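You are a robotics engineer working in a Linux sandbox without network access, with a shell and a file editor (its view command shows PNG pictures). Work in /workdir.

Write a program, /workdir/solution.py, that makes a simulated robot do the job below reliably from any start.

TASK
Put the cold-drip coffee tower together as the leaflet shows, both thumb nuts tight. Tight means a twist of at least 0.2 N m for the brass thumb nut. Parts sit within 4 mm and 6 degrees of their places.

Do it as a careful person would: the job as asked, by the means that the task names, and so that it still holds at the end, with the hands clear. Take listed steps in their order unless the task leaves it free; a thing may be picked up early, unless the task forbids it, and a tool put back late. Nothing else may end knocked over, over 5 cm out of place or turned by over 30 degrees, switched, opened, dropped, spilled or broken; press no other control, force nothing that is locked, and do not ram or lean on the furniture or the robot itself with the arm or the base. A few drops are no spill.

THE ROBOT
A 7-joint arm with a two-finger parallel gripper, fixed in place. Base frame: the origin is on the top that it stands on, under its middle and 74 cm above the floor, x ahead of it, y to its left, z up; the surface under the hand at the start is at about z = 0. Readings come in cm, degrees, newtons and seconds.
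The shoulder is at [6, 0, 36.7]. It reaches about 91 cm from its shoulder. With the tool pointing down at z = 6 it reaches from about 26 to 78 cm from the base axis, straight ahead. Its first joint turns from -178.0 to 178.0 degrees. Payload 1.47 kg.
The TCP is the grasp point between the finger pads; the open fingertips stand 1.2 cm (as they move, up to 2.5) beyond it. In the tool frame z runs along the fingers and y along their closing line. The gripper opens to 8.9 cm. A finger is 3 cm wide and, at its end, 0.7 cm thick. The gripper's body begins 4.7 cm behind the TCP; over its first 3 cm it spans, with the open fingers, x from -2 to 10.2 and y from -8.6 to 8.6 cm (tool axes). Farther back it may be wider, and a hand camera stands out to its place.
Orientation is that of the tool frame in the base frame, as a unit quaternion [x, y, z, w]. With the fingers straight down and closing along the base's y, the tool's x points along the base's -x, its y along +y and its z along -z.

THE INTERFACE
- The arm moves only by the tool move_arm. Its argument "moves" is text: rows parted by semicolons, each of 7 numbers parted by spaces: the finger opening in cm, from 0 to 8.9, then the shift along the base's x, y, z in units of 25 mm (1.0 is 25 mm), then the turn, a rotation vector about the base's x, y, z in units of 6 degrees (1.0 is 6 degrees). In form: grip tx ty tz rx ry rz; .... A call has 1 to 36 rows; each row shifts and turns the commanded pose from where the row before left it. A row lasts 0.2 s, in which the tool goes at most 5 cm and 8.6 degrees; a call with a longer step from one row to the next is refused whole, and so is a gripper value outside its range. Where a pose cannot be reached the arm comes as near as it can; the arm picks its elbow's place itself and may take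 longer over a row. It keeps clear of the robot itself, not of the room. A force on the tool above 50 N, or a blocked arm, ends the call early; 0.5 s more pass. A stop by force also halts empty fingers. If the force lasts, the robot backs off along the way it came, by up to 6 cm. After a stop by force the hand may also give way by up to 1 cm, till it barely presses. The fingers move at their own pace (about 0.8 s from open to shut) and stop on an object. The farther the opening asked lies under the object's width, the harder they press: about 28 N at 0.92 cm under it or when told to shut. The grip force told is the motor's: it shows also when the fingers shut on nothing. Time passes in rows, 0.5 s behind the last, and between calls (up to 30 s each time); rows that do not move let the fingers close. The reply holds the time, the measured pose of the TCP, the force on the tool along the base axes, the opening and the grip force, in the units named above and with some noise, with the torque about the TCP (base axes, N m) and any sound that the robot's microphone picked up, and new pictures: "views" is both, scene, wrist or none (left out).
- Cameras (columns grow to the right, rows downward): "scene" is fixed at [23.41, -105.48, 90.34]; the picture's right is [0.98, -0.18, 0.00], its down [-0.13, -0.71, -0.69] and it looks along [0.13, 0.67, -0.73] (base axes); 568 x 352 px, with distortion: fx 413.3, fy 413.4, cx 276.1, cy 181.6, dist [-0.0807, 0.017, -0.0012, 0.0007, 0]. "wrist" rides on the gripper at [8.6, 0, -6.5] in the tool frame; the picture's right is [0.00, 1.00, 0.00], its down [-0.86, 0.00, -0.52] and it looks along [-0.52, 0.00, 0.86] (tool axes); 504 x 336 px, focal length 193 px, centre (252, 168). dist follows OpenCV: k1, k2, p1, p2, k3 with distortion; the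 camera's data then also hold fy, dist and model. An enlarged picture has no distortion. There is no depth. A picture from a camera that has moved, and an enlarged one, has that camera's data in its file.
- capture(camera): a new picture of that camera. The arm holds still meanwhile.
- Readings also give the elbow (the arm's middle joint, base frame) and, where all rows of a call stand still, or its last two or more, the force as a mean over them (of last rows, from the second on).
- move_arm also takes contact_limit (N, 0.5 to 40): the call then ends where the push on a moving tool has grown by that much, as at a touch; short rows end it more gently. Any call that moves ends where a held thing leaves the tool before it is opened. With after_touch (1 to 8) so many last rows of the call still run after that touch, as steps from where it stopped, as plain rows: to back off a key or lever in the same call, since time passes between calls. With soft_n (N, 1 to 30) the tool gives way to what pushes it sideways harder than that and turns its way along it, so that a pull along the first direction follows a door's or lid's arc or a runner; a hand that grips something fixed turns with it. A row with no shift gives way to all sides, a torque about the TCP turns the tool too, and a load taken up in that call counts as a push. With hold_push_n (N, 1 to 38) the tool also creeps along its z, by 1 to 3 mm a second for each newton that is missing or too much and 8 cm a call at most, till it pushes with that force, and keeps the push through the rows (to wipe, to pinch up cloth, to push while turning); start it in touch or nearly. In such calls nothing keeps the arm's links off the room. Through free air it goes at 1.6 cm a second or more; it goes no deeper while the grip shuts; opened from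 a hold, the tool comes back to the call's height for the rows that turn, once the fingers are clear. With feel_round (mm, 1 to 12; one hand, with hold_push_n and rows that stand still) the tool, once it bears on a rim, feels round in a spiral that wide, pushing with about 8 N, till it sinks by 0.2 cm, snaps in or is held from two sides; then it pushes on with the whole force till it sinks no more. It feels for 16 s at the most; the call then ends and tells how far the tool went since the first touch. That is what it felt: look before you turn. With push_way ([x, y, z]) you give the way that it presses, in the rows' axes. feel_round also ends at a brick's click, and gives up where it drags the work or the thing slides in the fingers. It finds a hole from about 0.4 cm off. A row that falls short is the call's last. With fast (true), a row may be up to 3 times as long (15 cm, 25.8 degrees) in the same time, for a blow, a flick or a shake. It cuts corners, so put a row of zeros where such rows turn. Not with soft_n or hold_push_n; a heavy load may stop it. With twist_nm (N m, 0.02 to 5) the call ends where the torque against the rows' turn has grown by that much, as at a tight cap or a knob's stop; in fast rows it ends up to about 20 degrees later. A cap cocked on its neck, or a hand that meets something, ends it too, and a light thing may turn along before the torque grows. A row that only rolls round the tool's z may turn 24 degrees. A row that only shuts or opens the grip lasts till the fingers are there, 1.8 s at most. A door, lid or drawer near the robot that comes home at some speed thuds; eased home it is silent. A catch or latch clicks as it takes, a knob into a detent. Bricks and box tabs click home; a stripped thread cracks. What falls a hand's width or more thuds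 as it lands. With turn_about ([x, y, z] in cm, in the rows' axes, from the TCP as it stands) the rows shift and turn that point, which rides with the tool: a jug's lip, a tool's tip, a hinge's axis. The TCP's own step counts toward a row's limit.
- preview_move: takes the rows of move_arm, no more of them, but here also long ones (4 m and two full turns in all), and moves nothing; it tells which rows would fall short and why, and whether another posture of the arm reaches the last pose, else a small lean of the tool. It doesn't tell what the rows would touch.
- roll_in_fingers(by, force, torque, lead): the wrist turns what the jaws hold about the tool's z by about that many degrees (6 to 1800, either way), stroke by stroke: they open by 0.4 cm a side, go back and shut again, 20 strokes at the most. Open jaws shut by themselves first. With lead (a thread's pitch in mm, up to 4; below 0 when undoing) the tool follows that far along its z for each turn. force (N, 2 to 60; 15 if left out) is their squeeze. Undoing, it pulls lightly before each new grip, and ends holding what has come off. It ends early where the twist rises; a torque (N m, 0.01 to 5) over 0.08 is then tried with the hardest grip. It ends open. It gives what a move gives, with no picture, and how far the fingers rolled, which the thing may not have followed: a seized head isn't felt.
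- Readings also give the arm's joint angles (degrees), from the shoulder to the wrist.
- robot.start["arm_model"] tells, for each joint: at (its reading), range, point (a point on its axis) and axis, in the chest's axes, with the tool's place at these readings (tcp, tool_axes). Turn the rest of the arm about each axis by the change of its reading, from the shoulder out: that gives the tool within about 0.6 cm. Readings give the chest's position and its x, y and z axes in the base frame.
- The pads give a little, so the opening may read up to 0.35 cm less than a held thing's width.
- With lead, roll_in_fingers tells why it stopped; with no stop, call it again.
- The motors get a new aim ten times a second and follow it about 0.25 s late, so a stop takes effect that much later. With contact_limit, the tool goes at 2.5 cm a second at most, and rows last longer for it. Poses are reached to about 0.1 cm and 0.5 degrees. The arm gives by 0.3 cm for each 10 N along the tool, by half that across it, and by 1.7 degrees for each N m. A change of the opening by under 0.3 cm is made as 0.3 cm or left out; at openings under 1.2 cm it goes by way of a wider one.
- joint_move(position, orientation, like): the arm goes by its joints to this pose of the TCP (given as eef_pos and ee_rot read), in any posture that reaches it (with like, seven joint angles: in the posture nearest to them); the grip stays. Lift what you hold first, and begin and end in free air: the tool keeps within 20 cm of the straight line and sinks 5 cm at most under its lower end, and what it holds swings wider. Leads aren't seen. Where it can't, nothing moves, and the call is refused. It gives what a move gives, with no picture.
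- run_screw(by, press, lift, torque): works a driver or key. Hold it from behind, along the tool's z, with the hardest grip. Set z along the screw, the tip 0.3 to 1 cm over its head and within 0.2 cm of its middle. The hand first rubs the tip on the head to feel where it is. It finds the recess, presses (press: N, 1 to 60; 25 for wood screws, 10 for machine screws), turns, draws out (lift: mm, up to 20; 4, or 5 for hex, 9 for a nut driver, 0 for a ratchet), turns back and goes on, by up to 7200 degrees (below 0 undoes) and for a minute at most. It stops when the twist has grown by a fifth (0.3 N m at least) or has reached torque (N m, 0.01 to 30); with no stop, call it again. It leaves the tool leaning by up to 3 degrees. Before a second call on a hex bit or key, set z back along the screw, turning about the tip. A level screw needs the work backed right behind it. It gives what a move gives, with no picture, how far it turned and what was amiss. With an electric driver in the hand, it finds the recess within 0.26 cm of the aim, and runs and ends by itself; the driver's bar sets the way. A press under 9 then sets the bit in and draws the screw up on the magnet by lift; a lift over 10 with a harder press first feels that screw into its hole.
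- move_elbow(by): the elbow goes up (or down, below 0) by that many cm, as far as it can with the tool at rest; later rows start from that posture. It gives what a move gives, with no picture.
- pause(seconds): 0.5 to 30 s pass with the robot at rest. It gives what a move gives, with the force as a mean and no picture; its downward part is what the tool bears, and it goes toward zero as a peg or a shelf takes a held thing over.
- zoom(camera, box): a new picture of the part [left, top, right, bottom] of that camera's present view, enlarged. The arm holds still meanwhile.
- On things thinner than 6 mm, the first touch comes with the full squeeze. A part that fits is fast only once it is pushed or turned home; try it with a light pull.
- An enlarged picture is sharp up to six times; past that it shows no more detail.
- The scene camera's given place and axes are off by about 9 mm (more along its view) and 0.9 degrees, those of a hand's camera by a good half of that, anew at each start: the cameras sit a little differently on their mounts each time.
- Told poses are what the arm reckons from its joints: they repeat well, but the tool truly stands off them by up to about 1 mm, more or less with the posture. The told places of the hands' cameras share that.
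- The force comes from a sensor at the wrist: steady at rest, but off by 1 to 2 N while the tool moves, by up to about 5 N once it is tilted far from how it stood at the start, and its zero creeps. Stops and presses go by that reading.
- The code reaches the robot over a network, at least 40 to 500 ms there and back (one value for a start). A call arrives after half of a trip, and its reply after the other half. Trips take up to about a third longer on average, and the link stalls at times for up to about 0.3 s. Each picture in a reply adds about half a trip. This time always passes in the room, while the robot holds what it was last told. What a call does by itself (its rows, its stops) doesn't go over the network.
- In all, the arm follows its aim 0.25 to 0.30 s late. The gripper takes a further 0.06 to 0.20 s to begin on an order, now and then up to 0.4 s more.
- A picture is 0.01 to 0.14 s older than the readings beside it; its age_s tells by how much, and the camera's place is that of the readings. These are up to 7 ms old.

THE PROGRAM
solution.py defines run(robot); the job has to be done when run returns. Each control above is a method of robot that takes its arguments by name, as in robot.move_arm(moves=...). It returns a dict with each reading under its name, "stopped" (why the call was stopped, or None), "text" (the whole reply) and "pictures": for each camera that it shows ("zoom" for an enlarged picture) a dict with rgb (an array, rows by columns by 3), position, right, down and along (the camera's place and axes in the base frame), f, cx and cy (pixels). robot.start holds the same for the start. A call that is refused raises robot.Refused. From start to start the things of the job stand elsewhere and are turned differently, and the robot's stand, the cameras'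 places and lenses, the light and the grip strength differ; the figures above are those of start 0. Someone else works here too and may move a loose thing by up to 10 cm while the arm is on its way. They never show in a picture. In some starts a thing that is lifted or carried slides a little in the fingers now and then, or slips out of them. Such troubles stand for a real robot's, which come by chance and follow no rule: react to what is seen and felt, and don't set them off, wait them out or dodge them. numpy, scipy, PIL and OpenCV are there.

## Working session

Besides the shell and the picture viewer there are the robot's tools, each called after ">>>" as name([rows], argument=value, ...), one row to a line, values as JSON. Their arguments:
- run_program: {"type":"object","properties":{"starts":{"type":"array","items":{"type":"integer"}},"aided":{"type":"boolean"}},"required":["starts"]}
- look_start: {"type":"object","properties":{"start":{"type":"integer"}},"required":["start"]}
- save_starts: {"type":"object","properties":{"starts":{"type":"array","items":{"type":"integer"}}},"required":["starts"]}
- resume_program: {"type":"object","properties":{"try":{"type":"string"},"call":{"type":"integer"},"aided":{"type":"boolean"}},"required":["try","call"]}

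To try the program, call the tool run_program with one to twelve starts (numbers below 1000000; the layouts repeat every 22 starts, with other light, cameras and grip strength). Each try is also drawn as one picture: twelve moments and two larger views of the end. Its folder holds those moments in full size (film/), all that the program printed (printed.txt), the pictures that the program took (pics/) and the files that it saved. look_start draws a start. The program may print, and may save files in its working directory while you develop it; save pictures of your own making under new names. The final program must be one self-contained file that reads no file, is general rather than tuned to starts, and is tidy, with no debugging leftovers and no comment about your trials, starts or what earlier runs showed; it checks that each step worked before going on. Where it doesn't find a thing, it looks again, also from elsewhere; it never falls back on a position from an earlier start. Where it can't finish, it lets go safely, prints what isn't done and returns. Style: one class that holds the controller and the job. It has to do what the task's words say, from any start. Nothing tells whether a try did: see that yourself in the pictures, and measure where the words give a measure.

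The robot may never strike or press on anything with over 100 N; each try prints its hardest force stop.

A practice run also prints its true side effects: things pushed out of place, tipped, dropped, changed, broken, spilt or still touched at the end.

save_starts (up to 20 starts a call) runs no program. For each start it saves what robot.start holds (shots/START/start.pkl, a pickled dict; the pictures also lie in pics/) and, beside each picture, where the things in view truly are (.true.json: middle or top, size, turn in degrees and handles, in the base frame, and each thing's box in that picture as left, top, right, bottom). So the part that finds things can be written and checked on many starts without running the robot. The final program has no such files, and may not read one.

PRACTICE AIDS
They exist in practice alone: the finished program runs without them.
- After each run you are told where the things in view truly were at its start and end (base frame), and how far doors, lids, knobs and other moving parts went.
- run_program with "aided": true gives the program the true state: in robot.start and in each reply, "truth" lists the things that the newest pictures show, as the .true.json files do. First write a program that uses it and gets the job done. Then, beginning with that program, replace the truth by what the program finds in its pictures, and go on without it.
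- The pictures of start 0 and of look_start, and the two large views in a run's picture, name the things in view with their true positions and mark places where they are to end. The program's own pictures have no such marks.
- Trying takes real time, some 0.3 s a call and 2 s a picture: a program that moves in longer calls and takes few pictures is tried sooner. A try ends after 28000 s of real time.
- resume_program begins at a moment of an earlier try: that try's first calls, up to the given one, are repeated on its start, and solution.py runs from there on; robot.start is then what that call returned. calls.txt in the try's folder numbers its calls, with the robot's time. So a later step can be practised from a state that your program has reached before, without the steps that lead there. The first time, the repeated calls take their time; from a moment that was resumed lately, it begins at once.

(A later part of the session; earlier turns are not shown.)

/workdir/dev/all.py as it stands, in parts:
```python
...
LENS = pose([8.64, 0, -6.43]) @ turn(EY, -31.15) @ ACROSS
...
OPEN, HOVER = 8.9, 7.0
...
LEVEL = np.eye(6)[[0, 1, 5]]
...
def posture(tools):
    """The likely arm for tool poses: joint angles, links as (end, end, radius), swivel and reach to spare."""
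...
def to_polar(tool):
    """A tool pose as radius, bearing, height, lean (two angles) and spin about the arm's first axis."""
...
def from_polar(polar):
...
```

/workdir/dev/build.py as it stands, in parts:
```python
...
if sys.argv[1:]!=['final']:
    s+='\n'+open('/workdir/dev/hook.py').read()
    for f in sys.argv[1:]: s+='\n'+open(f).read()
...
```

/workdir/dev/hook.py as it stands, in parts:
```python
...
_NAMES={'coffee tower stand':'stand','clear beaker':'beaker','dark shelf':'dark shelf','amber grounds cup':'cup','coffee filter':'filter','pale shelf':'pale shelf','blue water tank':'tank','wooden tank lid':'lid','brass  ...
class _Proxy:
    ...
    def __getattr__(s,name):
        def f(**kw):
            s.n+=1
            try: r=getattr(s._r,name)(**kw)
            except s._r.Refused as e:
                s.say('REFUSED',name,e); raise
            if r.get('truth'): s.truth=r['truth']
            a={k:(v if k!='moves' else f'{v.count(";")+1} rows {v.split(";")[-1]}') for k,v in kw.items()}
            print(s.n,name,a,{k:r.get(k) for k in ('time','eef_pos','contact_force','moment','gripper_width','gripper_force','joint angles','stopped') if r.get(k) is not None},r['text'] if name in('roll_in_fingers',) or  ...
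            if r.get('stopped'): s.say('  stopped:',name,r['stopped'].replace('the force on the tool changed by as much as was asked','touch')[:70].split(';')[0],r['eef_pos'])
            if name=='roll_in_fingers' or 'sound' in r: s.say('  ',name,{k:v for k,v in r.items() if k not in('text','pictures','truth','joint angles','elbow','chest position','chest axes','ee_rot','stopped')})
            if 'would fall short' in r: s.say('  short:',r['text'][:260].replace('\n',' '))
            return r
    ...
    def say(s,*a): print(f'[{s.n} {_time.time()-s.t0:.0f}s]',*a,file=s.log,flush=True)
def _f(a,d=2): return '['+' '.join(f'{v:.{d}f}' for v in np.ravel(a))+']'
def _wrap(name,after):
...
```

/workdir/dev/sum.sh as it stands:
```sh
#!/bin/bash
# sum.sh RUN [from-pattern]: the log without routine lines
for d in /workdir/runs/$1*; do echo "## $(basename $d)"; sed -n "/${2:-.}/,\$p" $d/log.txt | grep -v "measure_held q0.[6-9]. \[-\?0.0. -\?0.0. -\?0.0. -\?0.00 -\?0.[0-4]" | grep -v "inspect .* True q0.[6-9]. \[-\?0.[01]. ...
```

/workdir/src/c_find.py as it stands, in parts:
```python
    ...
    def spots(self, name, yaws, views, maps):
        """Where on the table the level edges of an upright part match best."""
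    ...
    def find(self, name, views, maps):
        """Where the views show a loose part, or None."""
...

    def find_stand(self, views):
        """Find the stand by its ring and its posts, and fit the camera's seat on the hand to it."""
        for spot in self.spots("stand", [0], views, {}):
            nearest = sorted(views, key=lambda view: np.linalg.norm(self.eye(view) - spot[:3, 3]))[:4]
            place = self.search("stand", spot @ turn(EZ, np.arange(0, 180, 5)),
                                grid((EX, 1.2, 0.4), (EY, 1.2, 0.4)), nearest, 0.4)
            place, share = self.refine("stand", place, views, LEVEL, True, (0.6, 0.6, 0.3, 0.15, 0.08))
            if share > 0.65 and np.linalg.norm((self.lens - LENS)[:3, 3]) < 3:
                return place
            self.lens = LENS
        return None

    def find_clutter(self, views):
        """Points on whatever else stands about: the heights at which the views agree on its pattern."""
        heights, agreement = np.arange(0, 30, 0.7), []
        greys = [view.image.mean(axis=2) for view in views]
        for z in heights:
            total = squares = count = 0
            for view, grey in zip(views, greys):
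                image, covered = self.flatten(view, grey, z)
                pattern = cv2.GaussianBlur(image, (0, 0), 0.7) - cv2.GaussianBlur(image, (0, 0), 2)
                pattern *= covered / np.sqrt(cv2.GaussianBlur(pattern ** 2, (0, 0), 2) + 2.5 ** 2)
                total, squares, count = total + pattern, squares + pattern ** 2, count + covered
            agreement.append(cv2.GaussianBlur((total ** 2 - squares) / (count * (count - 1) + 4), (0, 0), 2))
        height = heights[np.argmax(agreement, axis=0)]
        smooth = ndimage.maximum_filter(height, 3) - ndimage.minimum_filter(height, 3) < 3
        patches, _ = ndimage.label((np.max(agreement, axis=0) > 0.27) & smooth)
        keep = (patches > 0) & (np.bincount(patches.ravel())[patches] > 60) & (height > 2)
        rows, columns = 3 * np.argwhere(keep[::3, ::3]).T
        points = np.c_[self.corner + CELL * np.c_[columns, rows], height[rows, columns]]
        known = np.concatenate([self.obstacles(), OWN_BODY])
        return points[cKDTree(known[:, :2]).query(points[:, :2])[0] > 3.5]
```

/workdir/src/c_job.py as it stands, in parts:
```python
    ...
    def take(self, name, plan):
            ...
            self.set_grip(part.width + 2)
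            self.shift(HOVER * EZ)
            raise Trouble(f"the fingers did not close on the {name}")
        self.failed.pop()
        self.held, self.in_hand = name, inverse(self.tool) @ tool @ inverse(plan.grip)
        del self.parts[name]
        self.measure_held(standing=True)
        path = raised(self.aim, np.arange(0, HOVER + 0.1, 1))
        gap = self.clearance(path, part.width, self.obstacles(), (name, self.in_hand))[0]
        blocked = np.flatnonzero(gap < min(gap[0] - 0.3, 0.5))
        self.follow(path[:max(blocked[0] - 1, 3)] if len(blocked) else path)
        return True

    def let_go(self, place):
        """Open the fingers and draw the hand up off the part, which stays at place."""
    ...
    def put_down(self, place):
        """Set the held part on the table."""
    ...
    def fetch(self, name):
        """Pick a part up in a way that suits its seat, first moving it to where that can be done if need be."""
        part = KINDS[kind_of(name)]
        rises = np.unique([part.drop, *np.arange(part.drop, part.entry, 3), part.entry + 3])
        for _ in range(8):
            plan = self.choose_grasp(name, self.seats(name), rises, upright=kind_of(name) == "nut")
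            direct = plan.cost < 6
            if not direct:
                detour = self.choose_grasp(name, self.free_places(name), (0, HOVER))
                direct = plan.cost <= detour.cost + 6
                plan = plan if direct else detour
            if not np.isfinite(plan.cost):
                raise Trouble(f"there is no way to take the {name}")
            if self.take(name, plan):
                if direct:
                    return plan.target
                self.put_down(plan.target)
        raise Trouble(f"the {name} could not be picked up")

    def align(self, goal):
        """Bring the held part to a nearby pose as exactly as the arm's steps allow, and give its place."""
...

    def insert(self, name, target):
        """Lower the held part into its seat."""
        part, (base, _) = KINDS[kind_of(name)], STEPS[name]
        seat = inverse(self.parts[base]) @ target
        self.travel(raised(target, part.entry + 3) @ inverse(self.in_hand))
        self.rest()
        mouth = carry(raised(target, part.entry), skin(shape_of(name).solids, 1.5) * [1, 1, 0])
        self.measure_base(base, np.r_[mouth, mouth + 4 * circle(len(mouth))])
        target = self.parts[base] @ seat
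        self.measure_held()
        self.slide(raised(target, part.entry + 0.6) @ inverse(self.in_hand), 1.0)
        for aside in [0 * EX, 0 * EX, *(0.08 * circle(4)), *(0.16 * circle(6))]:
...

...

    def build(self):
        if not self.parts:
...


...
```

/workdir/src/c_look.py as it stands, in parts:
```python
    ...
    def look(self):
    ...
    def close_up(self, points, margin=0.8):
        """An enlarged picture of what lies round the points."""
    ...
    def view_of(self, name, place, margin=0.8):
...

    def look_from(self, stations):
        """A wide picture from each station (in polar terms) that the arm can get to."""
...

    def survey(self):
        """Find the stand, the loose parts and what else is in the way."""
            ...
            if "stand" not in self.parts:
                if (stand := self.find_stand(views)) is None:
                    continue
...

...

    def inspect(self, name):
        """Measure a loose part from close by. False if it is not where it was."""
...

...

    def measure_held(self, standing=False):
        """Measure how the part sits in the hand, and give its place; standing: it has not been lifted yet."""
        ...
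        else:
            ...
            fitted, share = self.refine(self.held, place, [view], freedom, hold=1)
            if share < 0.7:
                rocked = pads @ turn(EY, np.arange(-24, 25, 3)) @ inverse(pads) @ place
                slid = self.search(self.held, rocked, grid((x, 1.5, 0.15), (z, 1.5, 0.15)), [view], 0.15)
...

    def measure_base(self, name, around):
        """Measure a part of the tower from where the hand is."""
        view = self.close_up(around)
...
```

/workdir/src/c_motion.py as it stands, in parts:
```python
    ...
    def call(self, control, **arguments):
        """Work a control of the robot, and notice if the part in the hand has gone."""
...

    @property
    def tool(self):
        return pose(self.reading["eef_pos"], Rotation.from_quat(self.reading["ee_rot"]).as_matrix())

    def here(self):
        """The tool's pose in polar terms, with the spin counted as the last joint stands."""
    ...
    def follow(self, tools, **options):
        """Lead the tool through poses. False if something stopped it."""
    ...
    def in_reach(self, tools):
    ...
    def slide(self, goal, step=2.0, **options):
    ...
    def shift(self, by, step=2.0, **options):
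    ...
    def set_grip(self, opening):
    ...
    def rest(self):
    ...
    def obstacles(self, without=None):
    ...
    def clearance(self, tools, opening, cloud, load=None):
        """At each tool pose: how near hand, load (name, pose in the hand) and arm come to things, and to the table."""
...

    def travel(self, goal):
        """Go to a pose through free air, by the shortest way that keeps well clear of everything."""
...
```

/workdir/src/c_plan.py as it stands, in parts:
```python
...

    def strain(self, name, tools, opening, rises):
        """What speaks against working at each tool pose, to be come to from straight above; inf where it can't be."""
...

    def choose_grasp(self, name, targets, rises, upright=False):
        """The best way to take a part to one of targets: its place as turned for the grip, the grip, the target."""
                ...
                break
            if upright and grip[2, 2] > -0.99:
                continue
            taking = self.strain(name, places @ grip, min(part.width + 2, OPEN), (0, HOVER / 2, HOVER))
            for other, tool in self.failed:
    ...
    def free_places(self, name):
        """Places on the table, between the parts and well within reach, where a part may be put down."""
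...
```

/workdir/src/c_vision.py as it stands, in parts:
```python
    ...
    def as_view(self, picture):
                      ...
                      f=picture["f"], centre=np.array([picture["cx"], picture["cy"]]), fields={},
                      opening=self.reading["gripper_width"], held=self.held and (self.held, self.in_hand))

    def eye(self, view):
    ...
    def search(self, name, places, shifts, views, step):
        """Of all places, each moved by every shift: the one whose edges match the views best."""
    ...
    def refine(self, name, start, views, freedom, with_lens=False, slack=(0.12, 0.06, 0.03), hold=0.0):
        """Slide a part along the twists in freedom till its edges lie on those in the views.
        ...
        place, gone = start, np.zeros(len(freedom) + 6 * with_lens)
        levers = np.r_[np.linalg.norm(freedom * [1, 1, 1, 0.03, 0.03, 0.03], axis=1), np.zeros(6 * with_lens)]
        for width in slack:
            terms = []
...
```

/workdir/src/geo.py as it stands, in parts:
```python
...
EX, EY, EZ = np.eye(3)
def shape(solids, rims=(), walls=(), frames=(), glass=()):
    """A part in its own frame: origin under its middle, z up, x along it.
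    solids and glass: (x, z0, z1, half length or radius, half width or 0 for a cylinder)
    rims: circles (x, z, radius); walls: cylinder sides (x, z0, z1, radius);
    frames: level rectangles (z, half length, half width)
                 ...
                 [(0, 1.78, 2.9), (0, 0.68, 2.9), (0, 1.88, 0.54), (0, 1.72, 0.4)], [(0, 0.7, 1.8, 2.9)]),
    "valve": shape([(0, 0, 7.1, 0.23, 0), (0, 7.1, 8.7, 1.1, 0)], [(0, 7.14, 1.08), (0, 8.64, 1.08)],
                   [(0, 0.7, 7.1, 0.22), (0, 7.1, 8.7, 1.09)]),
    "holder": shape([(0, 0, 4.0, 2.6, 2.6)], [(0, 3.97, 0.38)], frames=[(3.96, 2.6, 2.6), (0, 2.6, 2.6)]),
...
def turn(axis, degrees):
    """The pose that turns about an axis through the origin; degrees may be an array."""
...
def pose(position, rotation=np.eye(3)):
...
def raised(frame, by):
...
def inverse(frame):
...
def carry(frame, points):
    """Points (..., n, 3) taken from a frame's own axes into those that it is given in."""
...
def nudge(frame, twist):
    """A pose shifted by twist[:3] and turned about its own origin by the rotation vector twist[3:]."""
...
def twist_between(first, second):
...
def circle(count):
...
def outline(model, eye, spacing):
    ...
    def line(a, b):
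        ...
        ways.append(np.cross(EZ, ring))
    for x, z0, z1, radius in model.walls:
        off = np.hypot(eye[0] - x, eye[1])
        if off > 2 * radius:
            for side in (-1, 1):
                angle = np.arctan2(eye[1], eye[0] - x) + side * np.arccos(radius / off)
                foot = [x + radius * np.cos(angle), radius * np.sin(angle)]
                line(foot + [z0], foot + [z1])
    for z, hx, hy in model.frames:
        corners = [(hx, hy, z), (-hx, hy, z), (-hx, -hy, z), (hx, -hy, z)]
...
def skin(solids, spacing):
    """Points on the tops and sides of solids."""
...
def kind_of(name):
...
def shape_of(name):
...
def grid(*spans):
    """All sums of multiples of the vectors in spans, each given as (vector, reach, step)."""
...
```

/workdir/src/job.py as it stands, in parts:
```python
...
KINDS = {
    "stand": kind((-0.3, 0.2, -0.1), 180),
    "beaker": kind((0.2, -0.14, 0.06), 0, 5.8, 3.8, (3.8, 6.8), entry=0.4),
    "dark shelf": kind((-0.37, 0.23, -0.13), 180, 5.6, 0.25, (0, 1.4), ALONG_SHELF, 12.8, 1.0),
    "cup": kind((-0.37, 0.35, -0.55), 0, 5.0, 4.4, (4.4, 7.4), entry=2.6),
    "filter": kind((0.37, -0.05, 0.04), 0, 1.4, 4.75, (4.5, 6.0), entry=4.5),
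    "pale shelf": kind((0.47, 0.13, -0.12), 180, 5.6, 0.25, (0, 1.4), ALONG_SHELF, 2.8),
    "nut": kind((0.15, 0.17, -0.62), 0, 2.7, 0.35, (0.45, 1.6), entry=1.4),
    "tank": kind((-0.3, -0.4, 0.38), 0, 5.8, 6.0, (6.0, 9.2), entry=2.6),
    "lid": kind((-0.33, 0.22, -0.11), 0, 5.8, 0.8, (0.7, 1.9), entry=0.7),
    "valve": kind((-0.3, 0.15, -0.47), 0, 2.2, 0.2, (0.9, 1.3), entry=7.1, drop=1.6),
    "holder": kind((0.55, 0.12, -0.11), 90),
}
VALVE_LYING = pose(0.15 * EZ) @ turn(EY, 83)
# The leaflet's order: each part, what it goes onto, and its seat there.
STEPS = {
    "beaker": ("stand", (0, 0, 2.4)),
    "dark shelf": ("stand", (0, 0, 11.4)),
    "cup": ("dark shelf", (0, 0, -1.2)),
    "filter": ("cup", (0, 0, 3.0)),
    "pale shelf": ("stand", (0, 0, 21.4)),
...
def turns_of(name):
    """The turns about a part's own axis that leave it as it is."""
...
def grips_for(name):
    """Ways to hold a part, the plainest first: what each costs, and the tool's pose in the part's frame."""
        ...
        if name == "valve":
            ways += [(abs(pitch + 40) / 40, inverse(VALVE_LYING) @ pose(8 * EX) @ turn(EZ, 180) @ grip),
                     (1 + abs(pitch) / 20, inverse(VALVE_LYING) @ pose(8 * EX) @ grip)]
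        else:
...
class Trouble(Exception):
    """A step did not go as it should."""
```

```bash
cd /workdir && python3 - <<'E'
s=open('src/geo.py').read()
# tapered walls
s=s.replace("walls: cylinder sides (x, z0, z1, radius);","walls: sides of cylinders or cones (x, z0, z1, radius[, top radius]);")
s=s.replace('''    for x, z0, z1, radius in model.walls:
        off = np.hypot(eye[0] - x, eye[1])
        if off > 2 * radius:
            for side in (-1, 1):
                angle = np.arctan2(eye[1], eye[0] - x) + side * np.arccos(radius / off)
                foot = [x + radius * np.cos(angle), radius * np.sin(angle)]
                line(foot + [z0], foot + [z1])
''','''    for x, z0, z1, *radii in model.walls:
        off = np.hypot(eye[0] - x, eye[1])
        if off > 2 * radii[0]:
            for side in (-1, 1):
                angle = np.arctan2(eye[1], eye[0] - x) + side * np.arccos(radii[0] / off)
                out = np.array([np.cos(angle), np.sin(angle), 0])
                line([x, 0, z0] + radii[0] * out, [x, 0, z1] + radii[-1] * out)
''')
s=s.replace("[(0, 0.7, 7.1, 0.22), (0, 7.1, 8.7, 1.09)]),","[(0, 0, 0.8, 0.06, 0.23), (0, 0.8, 7.1, 0.23), (0, 7.1, 8.7, 1.09)]),")
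s=s.replace('''"valve": shape([(0, 0, 7.1, 0.23, 0), (0, 7.1, 8.7, 1.1, 0)], [(0, 7.14, 1.08), (0, 8.64, 1.08)],''','''"valve": shape([(0, 0.8, 7.1, 0.23, 0), (0, 7.1, 8.7, 1.1, 0), (0, 0, 0.8, 0.06, 0)],
                   [(0, 0.02, 0.06), (0, 7.14, 1.08), (0, 8.64, 1.08)],''')
open('src/geo.py','w').write(s)

s=open('src/c_vision.py').read()
s=s.replace('''        levers = np.r_[np.linalg.norm(freedom * [1, 1, 1, 0.03, 0.03, 0.03], axis=1), np.zeros(6 * with_lens)]
''','''        arms = skin(shape_of(name).solids, 1.5) @ start[:3, :3].T
        moves = freedom[:, None, :3] + np.radians(np.cross(freedom[:, None, 3:], arms))
        levers = np.r_[np.linalg.norm(moves, axis=2).mean(axis=1), np.zeros(6 * with_lens)]
''')
open('src/c_vision.py','w').write(s)

s=open('src/c_find.py').read()
a=s.index('    def find_stand('); b=s.index('    def find_clutter(')
s=s[:a]+'''    def find_stand(self, views, with_lens):
        """Find the stand by its ring and its posts; with_lens, fit the camera's seat on the hand to it."""
        lens = self.lens
        for spot in self.spots("stand", [0], views, {}):
            nearest = sorted(views, key=lambda view: np.linalg.norm(self.eye(view) - spot[:3, 3]))[:4]
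            place = self.search("stand", spot @ turn(EZ, np.arange(0, 180, 5)),
                                grid((EX, 1.2, 0.4), (EY, 1.2, 0.4)), nearest, 0.4)
            place, share = self.refine("stand", place, views, LEVEL, with_lens, (0.6, 0.6, 0.3, 0.15, 0.08))
            if share > 0.65 and np.linalg.norm((self.lens - LENS)[:3, 3]) < 3:
                return place
            self.lens = lens
        return None

'''+s[b:]
open('src/c_find.py','w').write(s)

s=open('src/c_look.py').read()
s=s.replace("self.find_stand(views)) is None","self.find_stand(views, with_lens=True)) is None")
a=s.index('    def look_from('); b=s.index('    def survey(')
s=s[:a]+'''    def visit(self, tool):
        """Go to a pose to look from, or as little above it as leaves room. False if the arm can't."""
        tools = raised(tool, np.arange(0, 15, 2))
        gap, _ = self.clearance(tools, self.reading["gripper_width"], self.obstacles(), self.load)
        for free in tools[(gap > 2) & (posture(tools).spare > 0.5)][:1]:
            if (way := self.way_to(free)) is not None:
                self.go(way)
                self.rest()
                return True
        return False

    def look_from(self, stations):
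        """A wide picture from each station (in polar terms) that the arm can get to."""
        return [self.look() for station in stations if self.visit(from_polar(station))]

    def look_round(self, place, spread):
        """Wide pictures of a place from four sides."""
        radius, bearing = to_polar(place)[:2]
        return self.look_from([(np.clip(radius + out * spread - 2, 34, 74),
                                bearing + np.degrees(aside * spread / max(radius, 30)),
                                34, 0, -np.clip(radius - 20, 0, 35), 0) for out, aside in ((-1, 0), (0, 1), (1, 0), (0, -1))])

'''+s[b:]
a=s.index('    def inspect('); b=s.index('    def measure_held(')
s=s[:a]+'''    def inspect(self, name, around=None):
        """Measure a part that rests on something from close by. False if it is not where it was."""
        place = self.parts[name]
        self.rest()
        points = carry(place, skin(shape_of(name).solids, 1.5))
        view = self.close_up(points if around is None else points[np.linalg.norm(points - around, axis=1) < 12], 1.8)
        fitted, share = self.refine(name, place, [view], self.freedom(name, place), hold=2)
        if share < 0.75:
            turns = (0, -3, 3, -6, 6) if name == "valve" or KINDS[kind_of(name)].period else [0]
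            near = self.search(name, nudge(place, np.outer(turns, LEVEL[2])), grid((EX, 1.2, 0.1), (EY, 1.2, 0.1)), [view], 0.15)
            near, better = self.refine(name, near, [view], self.freedom(name, near), hold=2)
            if better > share + 0.1:
                fitted, share = near, better
        if share > 0.55:
            self.parts[name] = fitted
        return share > 0.55

    def relocate(self, name, near):
        """Find a part that has gone from a place, looking from more and more sides."""
        self.parts.pop(name, None)
        self.lost, views = near, []
        for spread in (7, 16, 28):
            views += self.look_round(near, spread)
            if views and (place := self.find(name, views, {})) is not None:
                self.parts[name] = place
                return
        raise Trouble(f"the {name} was not found")

    def find_tower(self):
        """Find the stand anew, and take what is on it to have moved with it."""
        before, views = self.parts["stand"], []
        for spread in (9, 18):
            views += self.look_round(before, spread)
            if views and (stand := self.find_stand(views, with_lens=False)) is not None:
                stand = stand @ turn(EZ, 180 * (stand[:3, 0] @ before[:3, 0] < 0))
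                self.parts.update({name: stand @ inverse(before) @ self.parts[name] for name in ["stand", *self.done]})
                return
        raise Trouble("the stand was not found")

'''+s[b:]
s=s[:s.index('\n    def measure_base(')]
s=s.replace("if share < 0.7:\n                rocked","if share < 0.6:\n                rocked")
open('src/c_look.py','w').write(s)

s=open('src/c_motion.py').read()
s=s.replace('''    def here(self):''','''    @property
    def load(self):
        return self.held and (self.held, self.in_hand)

    def here(self):''')
a=s.index('    def travel(')
s=s[:a]+'''    def way_to(self, goal):
        """The shortest way to a pose that keeps well clear of everything, or None."""
        cloud, opening = self.obstacles(), self.reading["gripper_width"]
        for routes in self.routes(self.here(), to_polar(goal)):
            rated = []
            for tools in sorted(map(sweep, routes), key=len):
                if rated and len(tools) > min(cost for cost, _ in rated):
                    break
                if posture(tools[1:]).spare.min() > 0.15:
                    gap = np.minimum(*self.clearance(tools, opening, cloud, self.load))
                    if gap[1:].min() > min(0.8, gap[0], gap[-1]) - 0.1:
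                        ease = np.minimum(np.arange(len(gap)), np.arange(len(gap))[::-1])
                        wanted = np.minimum(3.5, min(gap[0], gap[-1]) + ease)
                        rated.append((len(tools) + 3 * (np.maximum(wanted - gap, 0) ** 2).sum(), tools[1:]))
            for _, tools in sorted(rated, key=lambda pair: pair[0])[:3]:
                if self.in_reach(tools):
                    return tools
        return None

    def go(self, way):
        if not self.follow(way):
            raise Trouble("the arm was stopped on its way")

    def travel(self, goal):
        """Go to a pose through free air."""
        if (way := self.way_to(goal)) is None:
            raise Trouble("there is no free way for the arm")
        self.go(way)
        if abs(self.reading["joint angles"][2]) > 20:
            self.call("move_elbow", by=10)
'''
open('src/c_motion.py','w').write(s)
s=open('src/c_vision.py').read()
s=s.replace("held=self.held and (self.held, self.in_hand))","held=self.load)")
open('src/c_vision.py','w').write(s)

s=open('src/job.py').read()
s=s.replace("entry=7.1, drop=1.6","entry=7.1, drop=2.2")
s=s.replace("(1 + abs(pitch) / 20, inverse(VALVE_LYING)","(3 + abs(pitch) / 20, inverse(VALVE_LYING)").replace("abs(pitch + 40) / 40,","((pitch + 40) / 25) ** 2,")
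open('src/job.py','w').write(s)

s=open('src/c_plan.py').read()
s=s.replace(", rises, upright=False):",", rises):").replace('''            if upright and grip[2, 2] > -0.99:
                continue
''','')
open('src/c_plan.py','w').write(s)

s=open('src/c_job.py').read()
s=s.replace(', rises, upright=kind_of(name) == "nut")',', rises)').replace("direct = plan.cost < 6","direct = plan.cost < 12")
s=s.replace("self.clearance(path, part.width, self.obstacles(), (name, self.in_hand))","self.clearance(path, part.width, self.obstacles(), self.load)")
s=s.replace("                if direct:\n                    return plan.target\n","                if direct:\n                    return inverse(self.parts[STEPS[name][0]]) @ plan.target\n")
a=s.index('    def insert('); b=s.index('    def build(')
s=s[:a]+'''    def approach(self, name, seat):
        """Carry the held part over its seat, and measure what it goes onto; a shelf would hide that from there."""
        part, base = KINDS[kind_of(name)], STEPS[name][0]
        mouth = raised(self.parts[base] @ seat, part.entry)
        over = raised(mouth, 3) @ inverse(self.in_hand)
        stations = [pose(10 * side * over[:3, 1]) @ over for side in (-1, 1)]
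        stations.sort(key=lambda station: np.linalg.norm((station - self.tool)[:3, 3]))
        if not any(self.visit(station) and self.inspect(base, mouth[:3, 3]) for station in [over] * (not part.period) + stations):
            self.find_tower()
        self.measure_held()
        self.travel(raised(self.parts[base] @ seat, part.entry + 2) @ inverse(self.in_hand))

    def insert(self, name, seat):
        """Lower the held part into its seat, trying a little to the sides where it catches."""
        part, (base, _) = KINDS[kind_of(name)], STEPS[name]
        self.approach(name, seat)
        target, height = self.parts[base] @ seat, part.entry + 0.6
        self.slide(raised(target, height) @ inverse(self.in_hand), 1.0)
        for aside in [0 * EX, 0 * EX, *(0.1 * circle(4))]:
            above = self.align(pose(aside) @ raised(target, height))[2, 3] - target[2, 3] - part.drop
            top = self.tool[2, 3]
            self.shift(-(above + 0.15) * EZ, 0.15, contact_limit=3.5)
            short = above - (top - self.tool[2, 3])
            if short < np.clip((part.entry - part.drop) / 2, 0.3, 0.7):
                self.let_go(target)
                return
            height = part.drop + short + 0.6
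            self.shift(0.6 * EZ)
        self.shift((part.entry + 2 - height) * EZ, 0.5)
        raise Trouble(f"the {name} does not go into its seat")

    def tighten(self, name):
        """Turn a nut that is on its stud down till it is tight."""
        nut, grip = KINDS["nut"], grips_for(name)[0][1]
        self.parts[name] = raised(self.parts[name], nut.drop)
        tools = self.parts[name] @ turns_of(name) @ grip
        tool = tools[self.strain(name, tools, nut.width + 1.2, (0, HOVER)).argmin()]
        self.travel(raised(tool, 4))
        if not (self.inspect(name) and self.slide(pose(self.parts[name][:3, 3] + grip[:3, 3], tool[:3, :3]), 0.4, contact_limit=5)):
            self.slide(raised(tool, HOVER))
            raise Trouble(f"the fingers do not get round the {name}")
        for _ in range(5):
            tight = "torque" in str(self.call("roll_in_fingers", by=1080, torque=0.25, lead=LEAD)["stopped"])
            if tight:
                break
        self.call("roll_in_fingers", by=45, force=60, torque=0.4, lead=LEAD)
        self.parts[name] = raised(self.parts[name], -nut.drop)
        self.set_grip(nut.width + 1.2)
        self.shift(HOVER * EZ)
        if not tight:
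            raise Trouble(f"the {name} does not get tight")

    def check(self, name):
        """Make sure that a part sits in its place."""
        seat = self.parts[name]
        self.rest()
        freedom = np.eye(6)[:6 if KINDS[kind_of(name)].period else 5]
        place, share = self.refine(name, seat, [self.view_of(name, seat)], freedom, slack=(0.2, 0.12, 0.06, 0.03), hold=0.5)
        middle = [[0, 0, shape_of(name).height / 2]]
        off, tilt = np.linalg.norm(carry(place, middle) - carry(seat, middle)), np.degrees(np.arccos(min(place[2, 2], 1)))
        if share > 0.55:
            self.parts[name] = pose(carry(place, middle)[0] - middle[0], seat[:3, :3])
        if share < 0.55 or off > 0.4 or tilt > 5:
            raise Trouble(f"the {name} is not in its place")

    def fit(self, name):
        """Put one part in its place, trying again after each mishap."""
        seat = None
        for attempt in range(6):
            try:
                if self.held and attempt % 2 == 0:
                    self.put_down(self.choose_grasp(name, self.free_places(name), (0, HOVER)).target)
                if name not in self.parts and not self.held:
                    self.set_grip(OPEN)
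                    self.relocate(name, self.parts["stand"] if self.lost is None else self.lost)
                if not self.held:
                    seat = self.fetch(name)
                self.insert(name, seat)
                if kind_of(name) == "nut":
                    self.tighten(name)
                self.check(name)
                return
            except Trouble as trouble:
                print(f"Trying again: {trouble}.")
        raise Trouble(f"the {name} could not be fitted")

'''+s[b:]
open('src/c_job.py','w').write(s)
s=open('src/job.py').read()
s=s.replace("(0.45, 1.6), entry=1.4)","(0.45, 1.6), entry=1.4, drop=0.8)")
s=s.replace("VALVE_LYING = ","LEAD = 1.25  # of the studs' thread, in mm\nVALVE_LYING = ")
open('src/job.py','w').write(s)

s=open('dev/hook.py').read()
import re
s=re.sub(r"_wrap\('measure_held'.*\n",'''def _terr(s,n,T):
    c=carry(T,[[0,0,{'valve':4.35,'lid':1.0}.get(n,shape_of(n).height/2)]])[0]; ts=[t for t in s.robot.truth or [] if _NAMES.get(t['name'])==kind_of(n)]
    if not ts: return ''
    t=min(ts,key=lambda t:np.linalg.norm(t['centre']-c)); e=c-t['centre']; ti=np.degrees(np.arccos(min(T[2,2],1)))-t.get('tilt',0)
    return f' TRUTH-ERR {_f(e,1)} tilt {ti:.0f}' if np.abs(e).max()>.25 or abs(ti)>2.5 else ''
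def _mh(s,o,r,*a,**k):
    t=twist_between(o.in_hand,s.in_hand); e=_terr(s,s.held,r)
    if e or s.robot.last[1]<.65 or np.abs(t[:3]).max()>.15 or np.abs(t[3:]).max()>1: return f'q{s.robot.last[1]:.2f} {_f(t)} w{s.reading["gripper_width"]}{e}'
_wrap('measure_held',_mh)
''',s)
s=re.sub(r"_wrap\('measure_base'.*\n","_wrap('find_tower',lambda s,o,r:_f(twist_between(o.parts['stand'],s.parts['stand'])))\n_wrap('take',lambda s,o,r,n,*a:f'{n} {r} F{s.reading[\"gripper_force\"]}' if not r or n=='beaker' else '')\n",s)
s=re.sub(r"_wrap\('settle'.*\n","",s)
s=re.sub(r"_wrap\('inspect'.*\n",'''def _ins(s,o,r,n,*a):
    t=twist_between(o.parts[n],s.parts[n]); e=_terr(s,n,s.parts[n])
    if a or e or s.robot.last[1]<.65 or np.abs(t[:3]).max()>.25: return f'{n} {r} q{s.robot.last[1]:.2f} {_f(t[[0,1,5]])}{e}'
_wrap('inspect',_ins)
''',s)
s=s.replace("if name=='roll_in_fingers' or 'sound' in r: s.say('  ',name,{k:v for k,v in r.items() if k not in('text','pictures','truth','joint angles','elbow','chest position','chest axes','ee_rot','stopped')})","if name=='roll_in_fingers': s.say('  roll',r['fingers rolled'],r['eef_pos'])\n            for k in r:\n                if 'sound' in k or 'heard' in k: s.say('  SOUND',r[k])")
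open('dev/hook.py','w').write(s)
E
sed -i 's/ | grep -v "measure_held q0.\[6-9\][^|]*| grep -v "inspect [^|]*|/ |/' dev/sum.sh; cat dev/sum.sh | tail -1; python3 dev/build.py; python3 dev/t_held.py 016_start2 420 460
```

```text
for d in /workdir/runs/$1*; do echo "## $(basename $d)"; sed -n "/${2:-.}/,\$p" $d/log.txt | grep -v "^  File\|^    \|Traceback\|^$" | sed -e 's/ -\?0\.00/ 0/g; s/^\[\([0-9]*\) [0-9]*s\]/\1/; s/move_arm stopped in //' | cut -c1-${W:-150}; done
422 [0.86] [0. 0. 0. 0. 0. 0.]
430 [0.74] [ 0.    0.02  0.03 -0.   -0.1   0.  ]
433 [0.77] [-0.    0.01 -0.01  0.    0.21  0.  ]
436 [0.79] [-0.    0.01 -0.04 -0.    0.53  0.  ]
439 [0.8] [-0.    0.01 -0.07  0.    0.75  0.  ]
442 [0.84] [-0.    0.02 -0.06  0.    0.78  0.  ]
446 [0.85] [-0.    0.01 -0.07  0.    0.85  0.  ]
449 [0.86] [-0.    0.01 -0.07  0.    0.85  0.  ]
452 [0.86] [ 0.    0.01 -0.07  0.    0.84  0.  ]
455 [0.87] [-0.    0.01 -0.06  0.    0.76  0.  ]
459 [0.87] [ 0.    0.01 -0.06  0.    0.76  0.  ]
```

```bash
cd /workdir && ls && ls runs | tail -20 && wc -l src/*.py dev/*.py && cat src/c_job.py
```

```text
dev
pics
runs
shots
solution.py
src
start0
v
010_start10
010_start12
010_start9
011_start12
011_start18
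011_start2
011_start6
012_start12
013_start11
013_start12
013_start2
013_start6
014_start12
015_start12
015_start2
016_start2
016_start6
017_start2
018_start2
019_start2
   139 src/c_find.py
    17 src/c_head.py
   191 src/c_job.py
   155 src/c_look.py
   135 src/c_motion.py
    55 src/c_plan.py
   111 src/c_vision.py
   226 src/geo.py
   107 src/hand.py
    80 src/job.py
  1216 dev/all.py
     7 dev/build.py
    79 dev/bundle.py
    25 dev/dims.py
    43 dev/exp1.py
    12 dev/fv.py
    15 dev/fz.py
    82 dev/hook.py
    50 dev/lib0.py
    14 dev/mont.py
    27 dev/ov.py
    22 dev/plan.py
    12 dev/stats.py
    20 dev/t_find.py
    15 dev/t_held.py
     4 dev/t_ik.py
    14 dev/t_p2.py
    12 dev/t_pl.py
    23 dev/t_plan.py
    24 dev/t_st.py
    16 dev/t_v.py
    25 dev/vt.py
    19 dev/x_arm.py
    17 dev/x_dims.py
    12 dev/x_torque.py
  3021 total

    # ---- the job

    def seats(self, name):
        """The poses, all alike, that a part is to have in the tower."""
        base, offset = STEPS[name]
        return self.parts[base] @ pose(offset) @ turns_of(name)

    def take(self, name, plan):
        """Pick a part up as planned. False if it has moved meanwhile, so that a new plan is needed."""
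        part, before = KINDS[kind_of(name)], self.parts[name]
        self.set_grip(part.width + 2)
        self.travel(raised(plan.place @ plan.grip, HOVER))
        if not self.inspect(name):
            self.relocate(name, before)
            return False
        moved = twist_between(before, self.parts[name])
        if np.linalg.norm(moved[:3]) > 0.7 or np.linalg.norm(moved[3:]) > 5:
            return False
        seen = self.parts[name]
        tool = seen @ inverse(before) @ plan.place @ plan.grip
        if not self.in_reach(self.line(tool, 1.0)):
            self.failed.append((name, tool))
            return False
        self.slide(raised(tool, HOVER - 0.5))
        arrived = self.slide(tool, 0.5, contact_limit=5)
        stayed = self.inspect(name) and np.linalg.norm((self.parts[name] - seen)[:3, 3]) < 0.3
        if not (arrived and stayed):
            self.failed += [(name, tool)] * stayed
            self.slide(raised(tool, HOVER))
            return False
        self.failed.append((name, tool))
        self.set_grip(part.width - 1.2)
        if abs(self.reading["gripper_width"] - part.width + 0.1) > 0.45:
            self.set_grip(part.width + 2)
            self.shift(HOVER * EZ)
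            raise Trouble(f"the fingers did not close on the {name}")
        self.failed.pop()
        self.held, self.in_hand = name, inverse(self.tool) @ tool @ inverse(plan.grip)
        del self.parts[name]
        self.measure_held(standing=True)
        path = raised(self.aim, np.arange(0, HOVER + 0.1, 1))
        gap = self.clearance(path, part.width, self.obstacles(), self.load)[0]
        blocked = np.flatnonzero(gap < min(gap[0] - 0.3, 0.5))
        self.follow(path[:max(blocked[0] - 1, 3)] if len(blocked) else path)
        return True

    def let_go(self, place):
        """Open the fingers and draw the hand up off the part, which stays at place."""
        name, self.held = self.held, None
        self.parts[name] = place
        self.set_grip(KINDS[kind_of(name)].width + 1.2)
        self.shift(HOVER * EZ)

    def put_down(self, place):
        """Set the held part on the table."""
        self.travel(raised(place, HOVER) @ inverse(self.in_hand))
        self.measure_held()
        self.slide(raised(place, 1.2) @ inverse(self.in_hand), 1.0)
        self.slide(raised(place, -0.1) @ inverse(self.in_hand), 0.2, contact_limit=4)
        self.let_go(place)

    def fetch(self, name):
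        """Pick a part up in a way that suits its seat, first moving it to where that can be done if need be."""
        part = KINDS[kind_of(name)]
        rises = np.unique([part.drop, *np.arange(part.drop, part.entry, 3), part.entry + 3])
        for _ in range(8):
            plan = self.choose_grasp(name, self.seats(name), rises)
            direct = plan.cost < 12
            if not direct:
                detour = self.choose_grasp(name, self.free_places(name), (0, HOVER))
                direct = plan.cost <= detour.cost + 6
                plan = plan if direct else detour
            if not np.isfinite(plan.cost):
                raise Trouble(f"there is no way to take the {name}")
            if self.take(name, plan):
                if direct:
                    return inverse(self.parts[STEPS[name][0]]) @ plan.target
                self.put_down(plan.target)
        raise Trouble(f"the {name} could not be picked up")

    def align(self, goal):
        """Bring the held part to a nearby pose as exactly as the arm's steps allow, and give its place."""
        for _ in range(5):
            place = self.measure_held()
            error = twist_between(place, goal)
            if np.abs(error[3:]).max() > 0.5:
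                self.slide(goal @ inverse(self.in_hand), 1.0)
            elif np.abs(error[:3] / [1, 1, 3]).max() > 0.055:
                self.shift(error[:3], 1.0)
            else:
                return place
        return self.measure_held()

    def approach(self, name, seat):
        """Carry the held part over its seat, and measure what it goes onto; a shelf would hide that from there."""
        part, base = KINDS[kind_of(name)], STEPS[name][0]
        mouth = raised(self.parts[base] @ seat, part.entry)
        over = raised(mouth, 3) @ inverse(self.in_hand)
        stations = [pose(10 * side * over[:3, 1]) @ over for side in (-1, 1)]
        stations.sort(key=lambda station: np.linalg.norm((station - self.tool)[:3, 3]))
        if not any(self.visit(station) and self.inspect(base, mouth[:3, 3]) for station in [over] * (not part.period) + stations):
            self.find_tower()
        self.measure_held()
        self.travel(raised(self.parts[base] @ seat, part.entry + 2) @ inverse(self.in_hand))

    def insert(self, name, seat):
        """Lower the held part into its seat, trying a little to the sides where it catches."""
        part, (base, _) = KINDS[kind_of(name)], STEPS[name]
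        self.approach(name, seat)
        target, height = self.parts[base] @ seat, part.entry + 0.6
        self.slide(raised(target, height) @ inverse(self.in_hand), 1.0)
        for aside in [0 * EX, 0 * EX, *(0.1 * circle(4))]:
            above = self.align(pose(aside) @ raised(target, height))[2, 3] - target[2, 3] - part.drop
            top = self.tool[2, 3]
            self.shift(-(above + 0.15) * EZ, 0.15, contact_limit=3.5)
            short = above - (top - self.tool[2, 3])
            if short < np.clip((part.entry - part.drop) / 2, 0.3, 0.7):
                self.let_go(target)
                return
            height = part.drop + short + 0.6
            self.shift(0.6 * EZ)
        self.shift((part.entry + 2 - height) * EZ, 0.5)
        raise Trouble(f"the {name} does not go into its seat")

    def tighten(self, name):
        """Turn a nut that is on its stud down till it is tight."""
        nut, grip = KINDS["nut"], grips_for(name)[0][1]
        self.parts[name] = raised(self.parts[name], nut.drop)
        tools = self.parts[name] @ turns_of(name) @ grip
        tool = tools[self.strain(name, tools, nut.width + 1.2, (0, HOVER)).argmin()]
        self.travel(raised(tool, 4))
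        if not (self.inspect(name) and self.slide(pose(self.parts[name][:3, 3] + grip[:3, 3], tool[:3, :3]), 0.4, contact_limit=5)):
            self.slide(raised(tool, HOVER))
            raise Trouble(f"the fingers do not get round the {name}")
        for _ in range(5):
            tight = "torque" in str(self.call("roll_in_fingers", by=1080, torque=0.25, lead=LEAD)["stopped"])
            if tight:
                break
        self.call("roll_in_fingers", by=45, force=60, torque=0.4, lead=LEAD)
        self.parts[name] = raised(self.parts[name], -nut.drop)
        self.set_grip(nut.width + 1.2)
        self.shift(HOVER * EZ)
        if not tight:
            raise Trouble(f"the {name} does not get tight")

    def check(self, name):
        """Make sure that a part sits in its place."""
        seat = self.parts[name]
        self.rest()
        freedom = np.eye(6)[:6 if KINDS[kind_of(name)].period else 5]
        place, share = self.refine(name, seat, [self.view_of(name, seat)], freedom, slack=(0.2, 0.12, 0.06, 0.03), hold=0.5)
        middle = [[0, 0, shape_of(name).height / 2]]
        off, tilt = np.linalg.norm(carry(place, middle) - carry(seat, middle)), np.degrees(np.arccos(min(place[2, 2], 1)))
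        if share > 0.55:
            self.parts[name] = pose(carry(place, middle)[0] - middle[0], seat[:3, :3])
        if share < 0.55 or off > 0.4 or tilt > 5:
            raise Trouble(f"the {name} is not in its place")

    def fit(self, name):
        """Put one part in its place, trying again after each mishap."""
        seat = None
        for attempt in range(6):
            try:
                if self.held and attempt % 2 == 0:
                    self.put_down(self.choose_grasp(name, self.free_places(name), (0, HOVER)).target)
                if name not in self.parts and not self.held:
                    self.set_grip(OPEN)
                    self.relocate(name, self.parts["stand"] if self.lost is None else self.lost)
                if not self.held:
                    seat = self.fetch(name)
                self.insert(name, seat)
                if kind_of(name) == "nut":
                    self.tighten(name)
                self.check(name)
                return
            except Trouble as trouble:
                print(f"Trying again: {trouble}.")
        raise Trouble(f"the {name} could not be fitted")

    def build(self):
        if not self.parts:
            self.survey()
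        for name in STEPS:
            if name not in self.done:
                self.fit(name)
                self.done.append(name)


def run(robot):
    TowerBuilder(robot).build()
```

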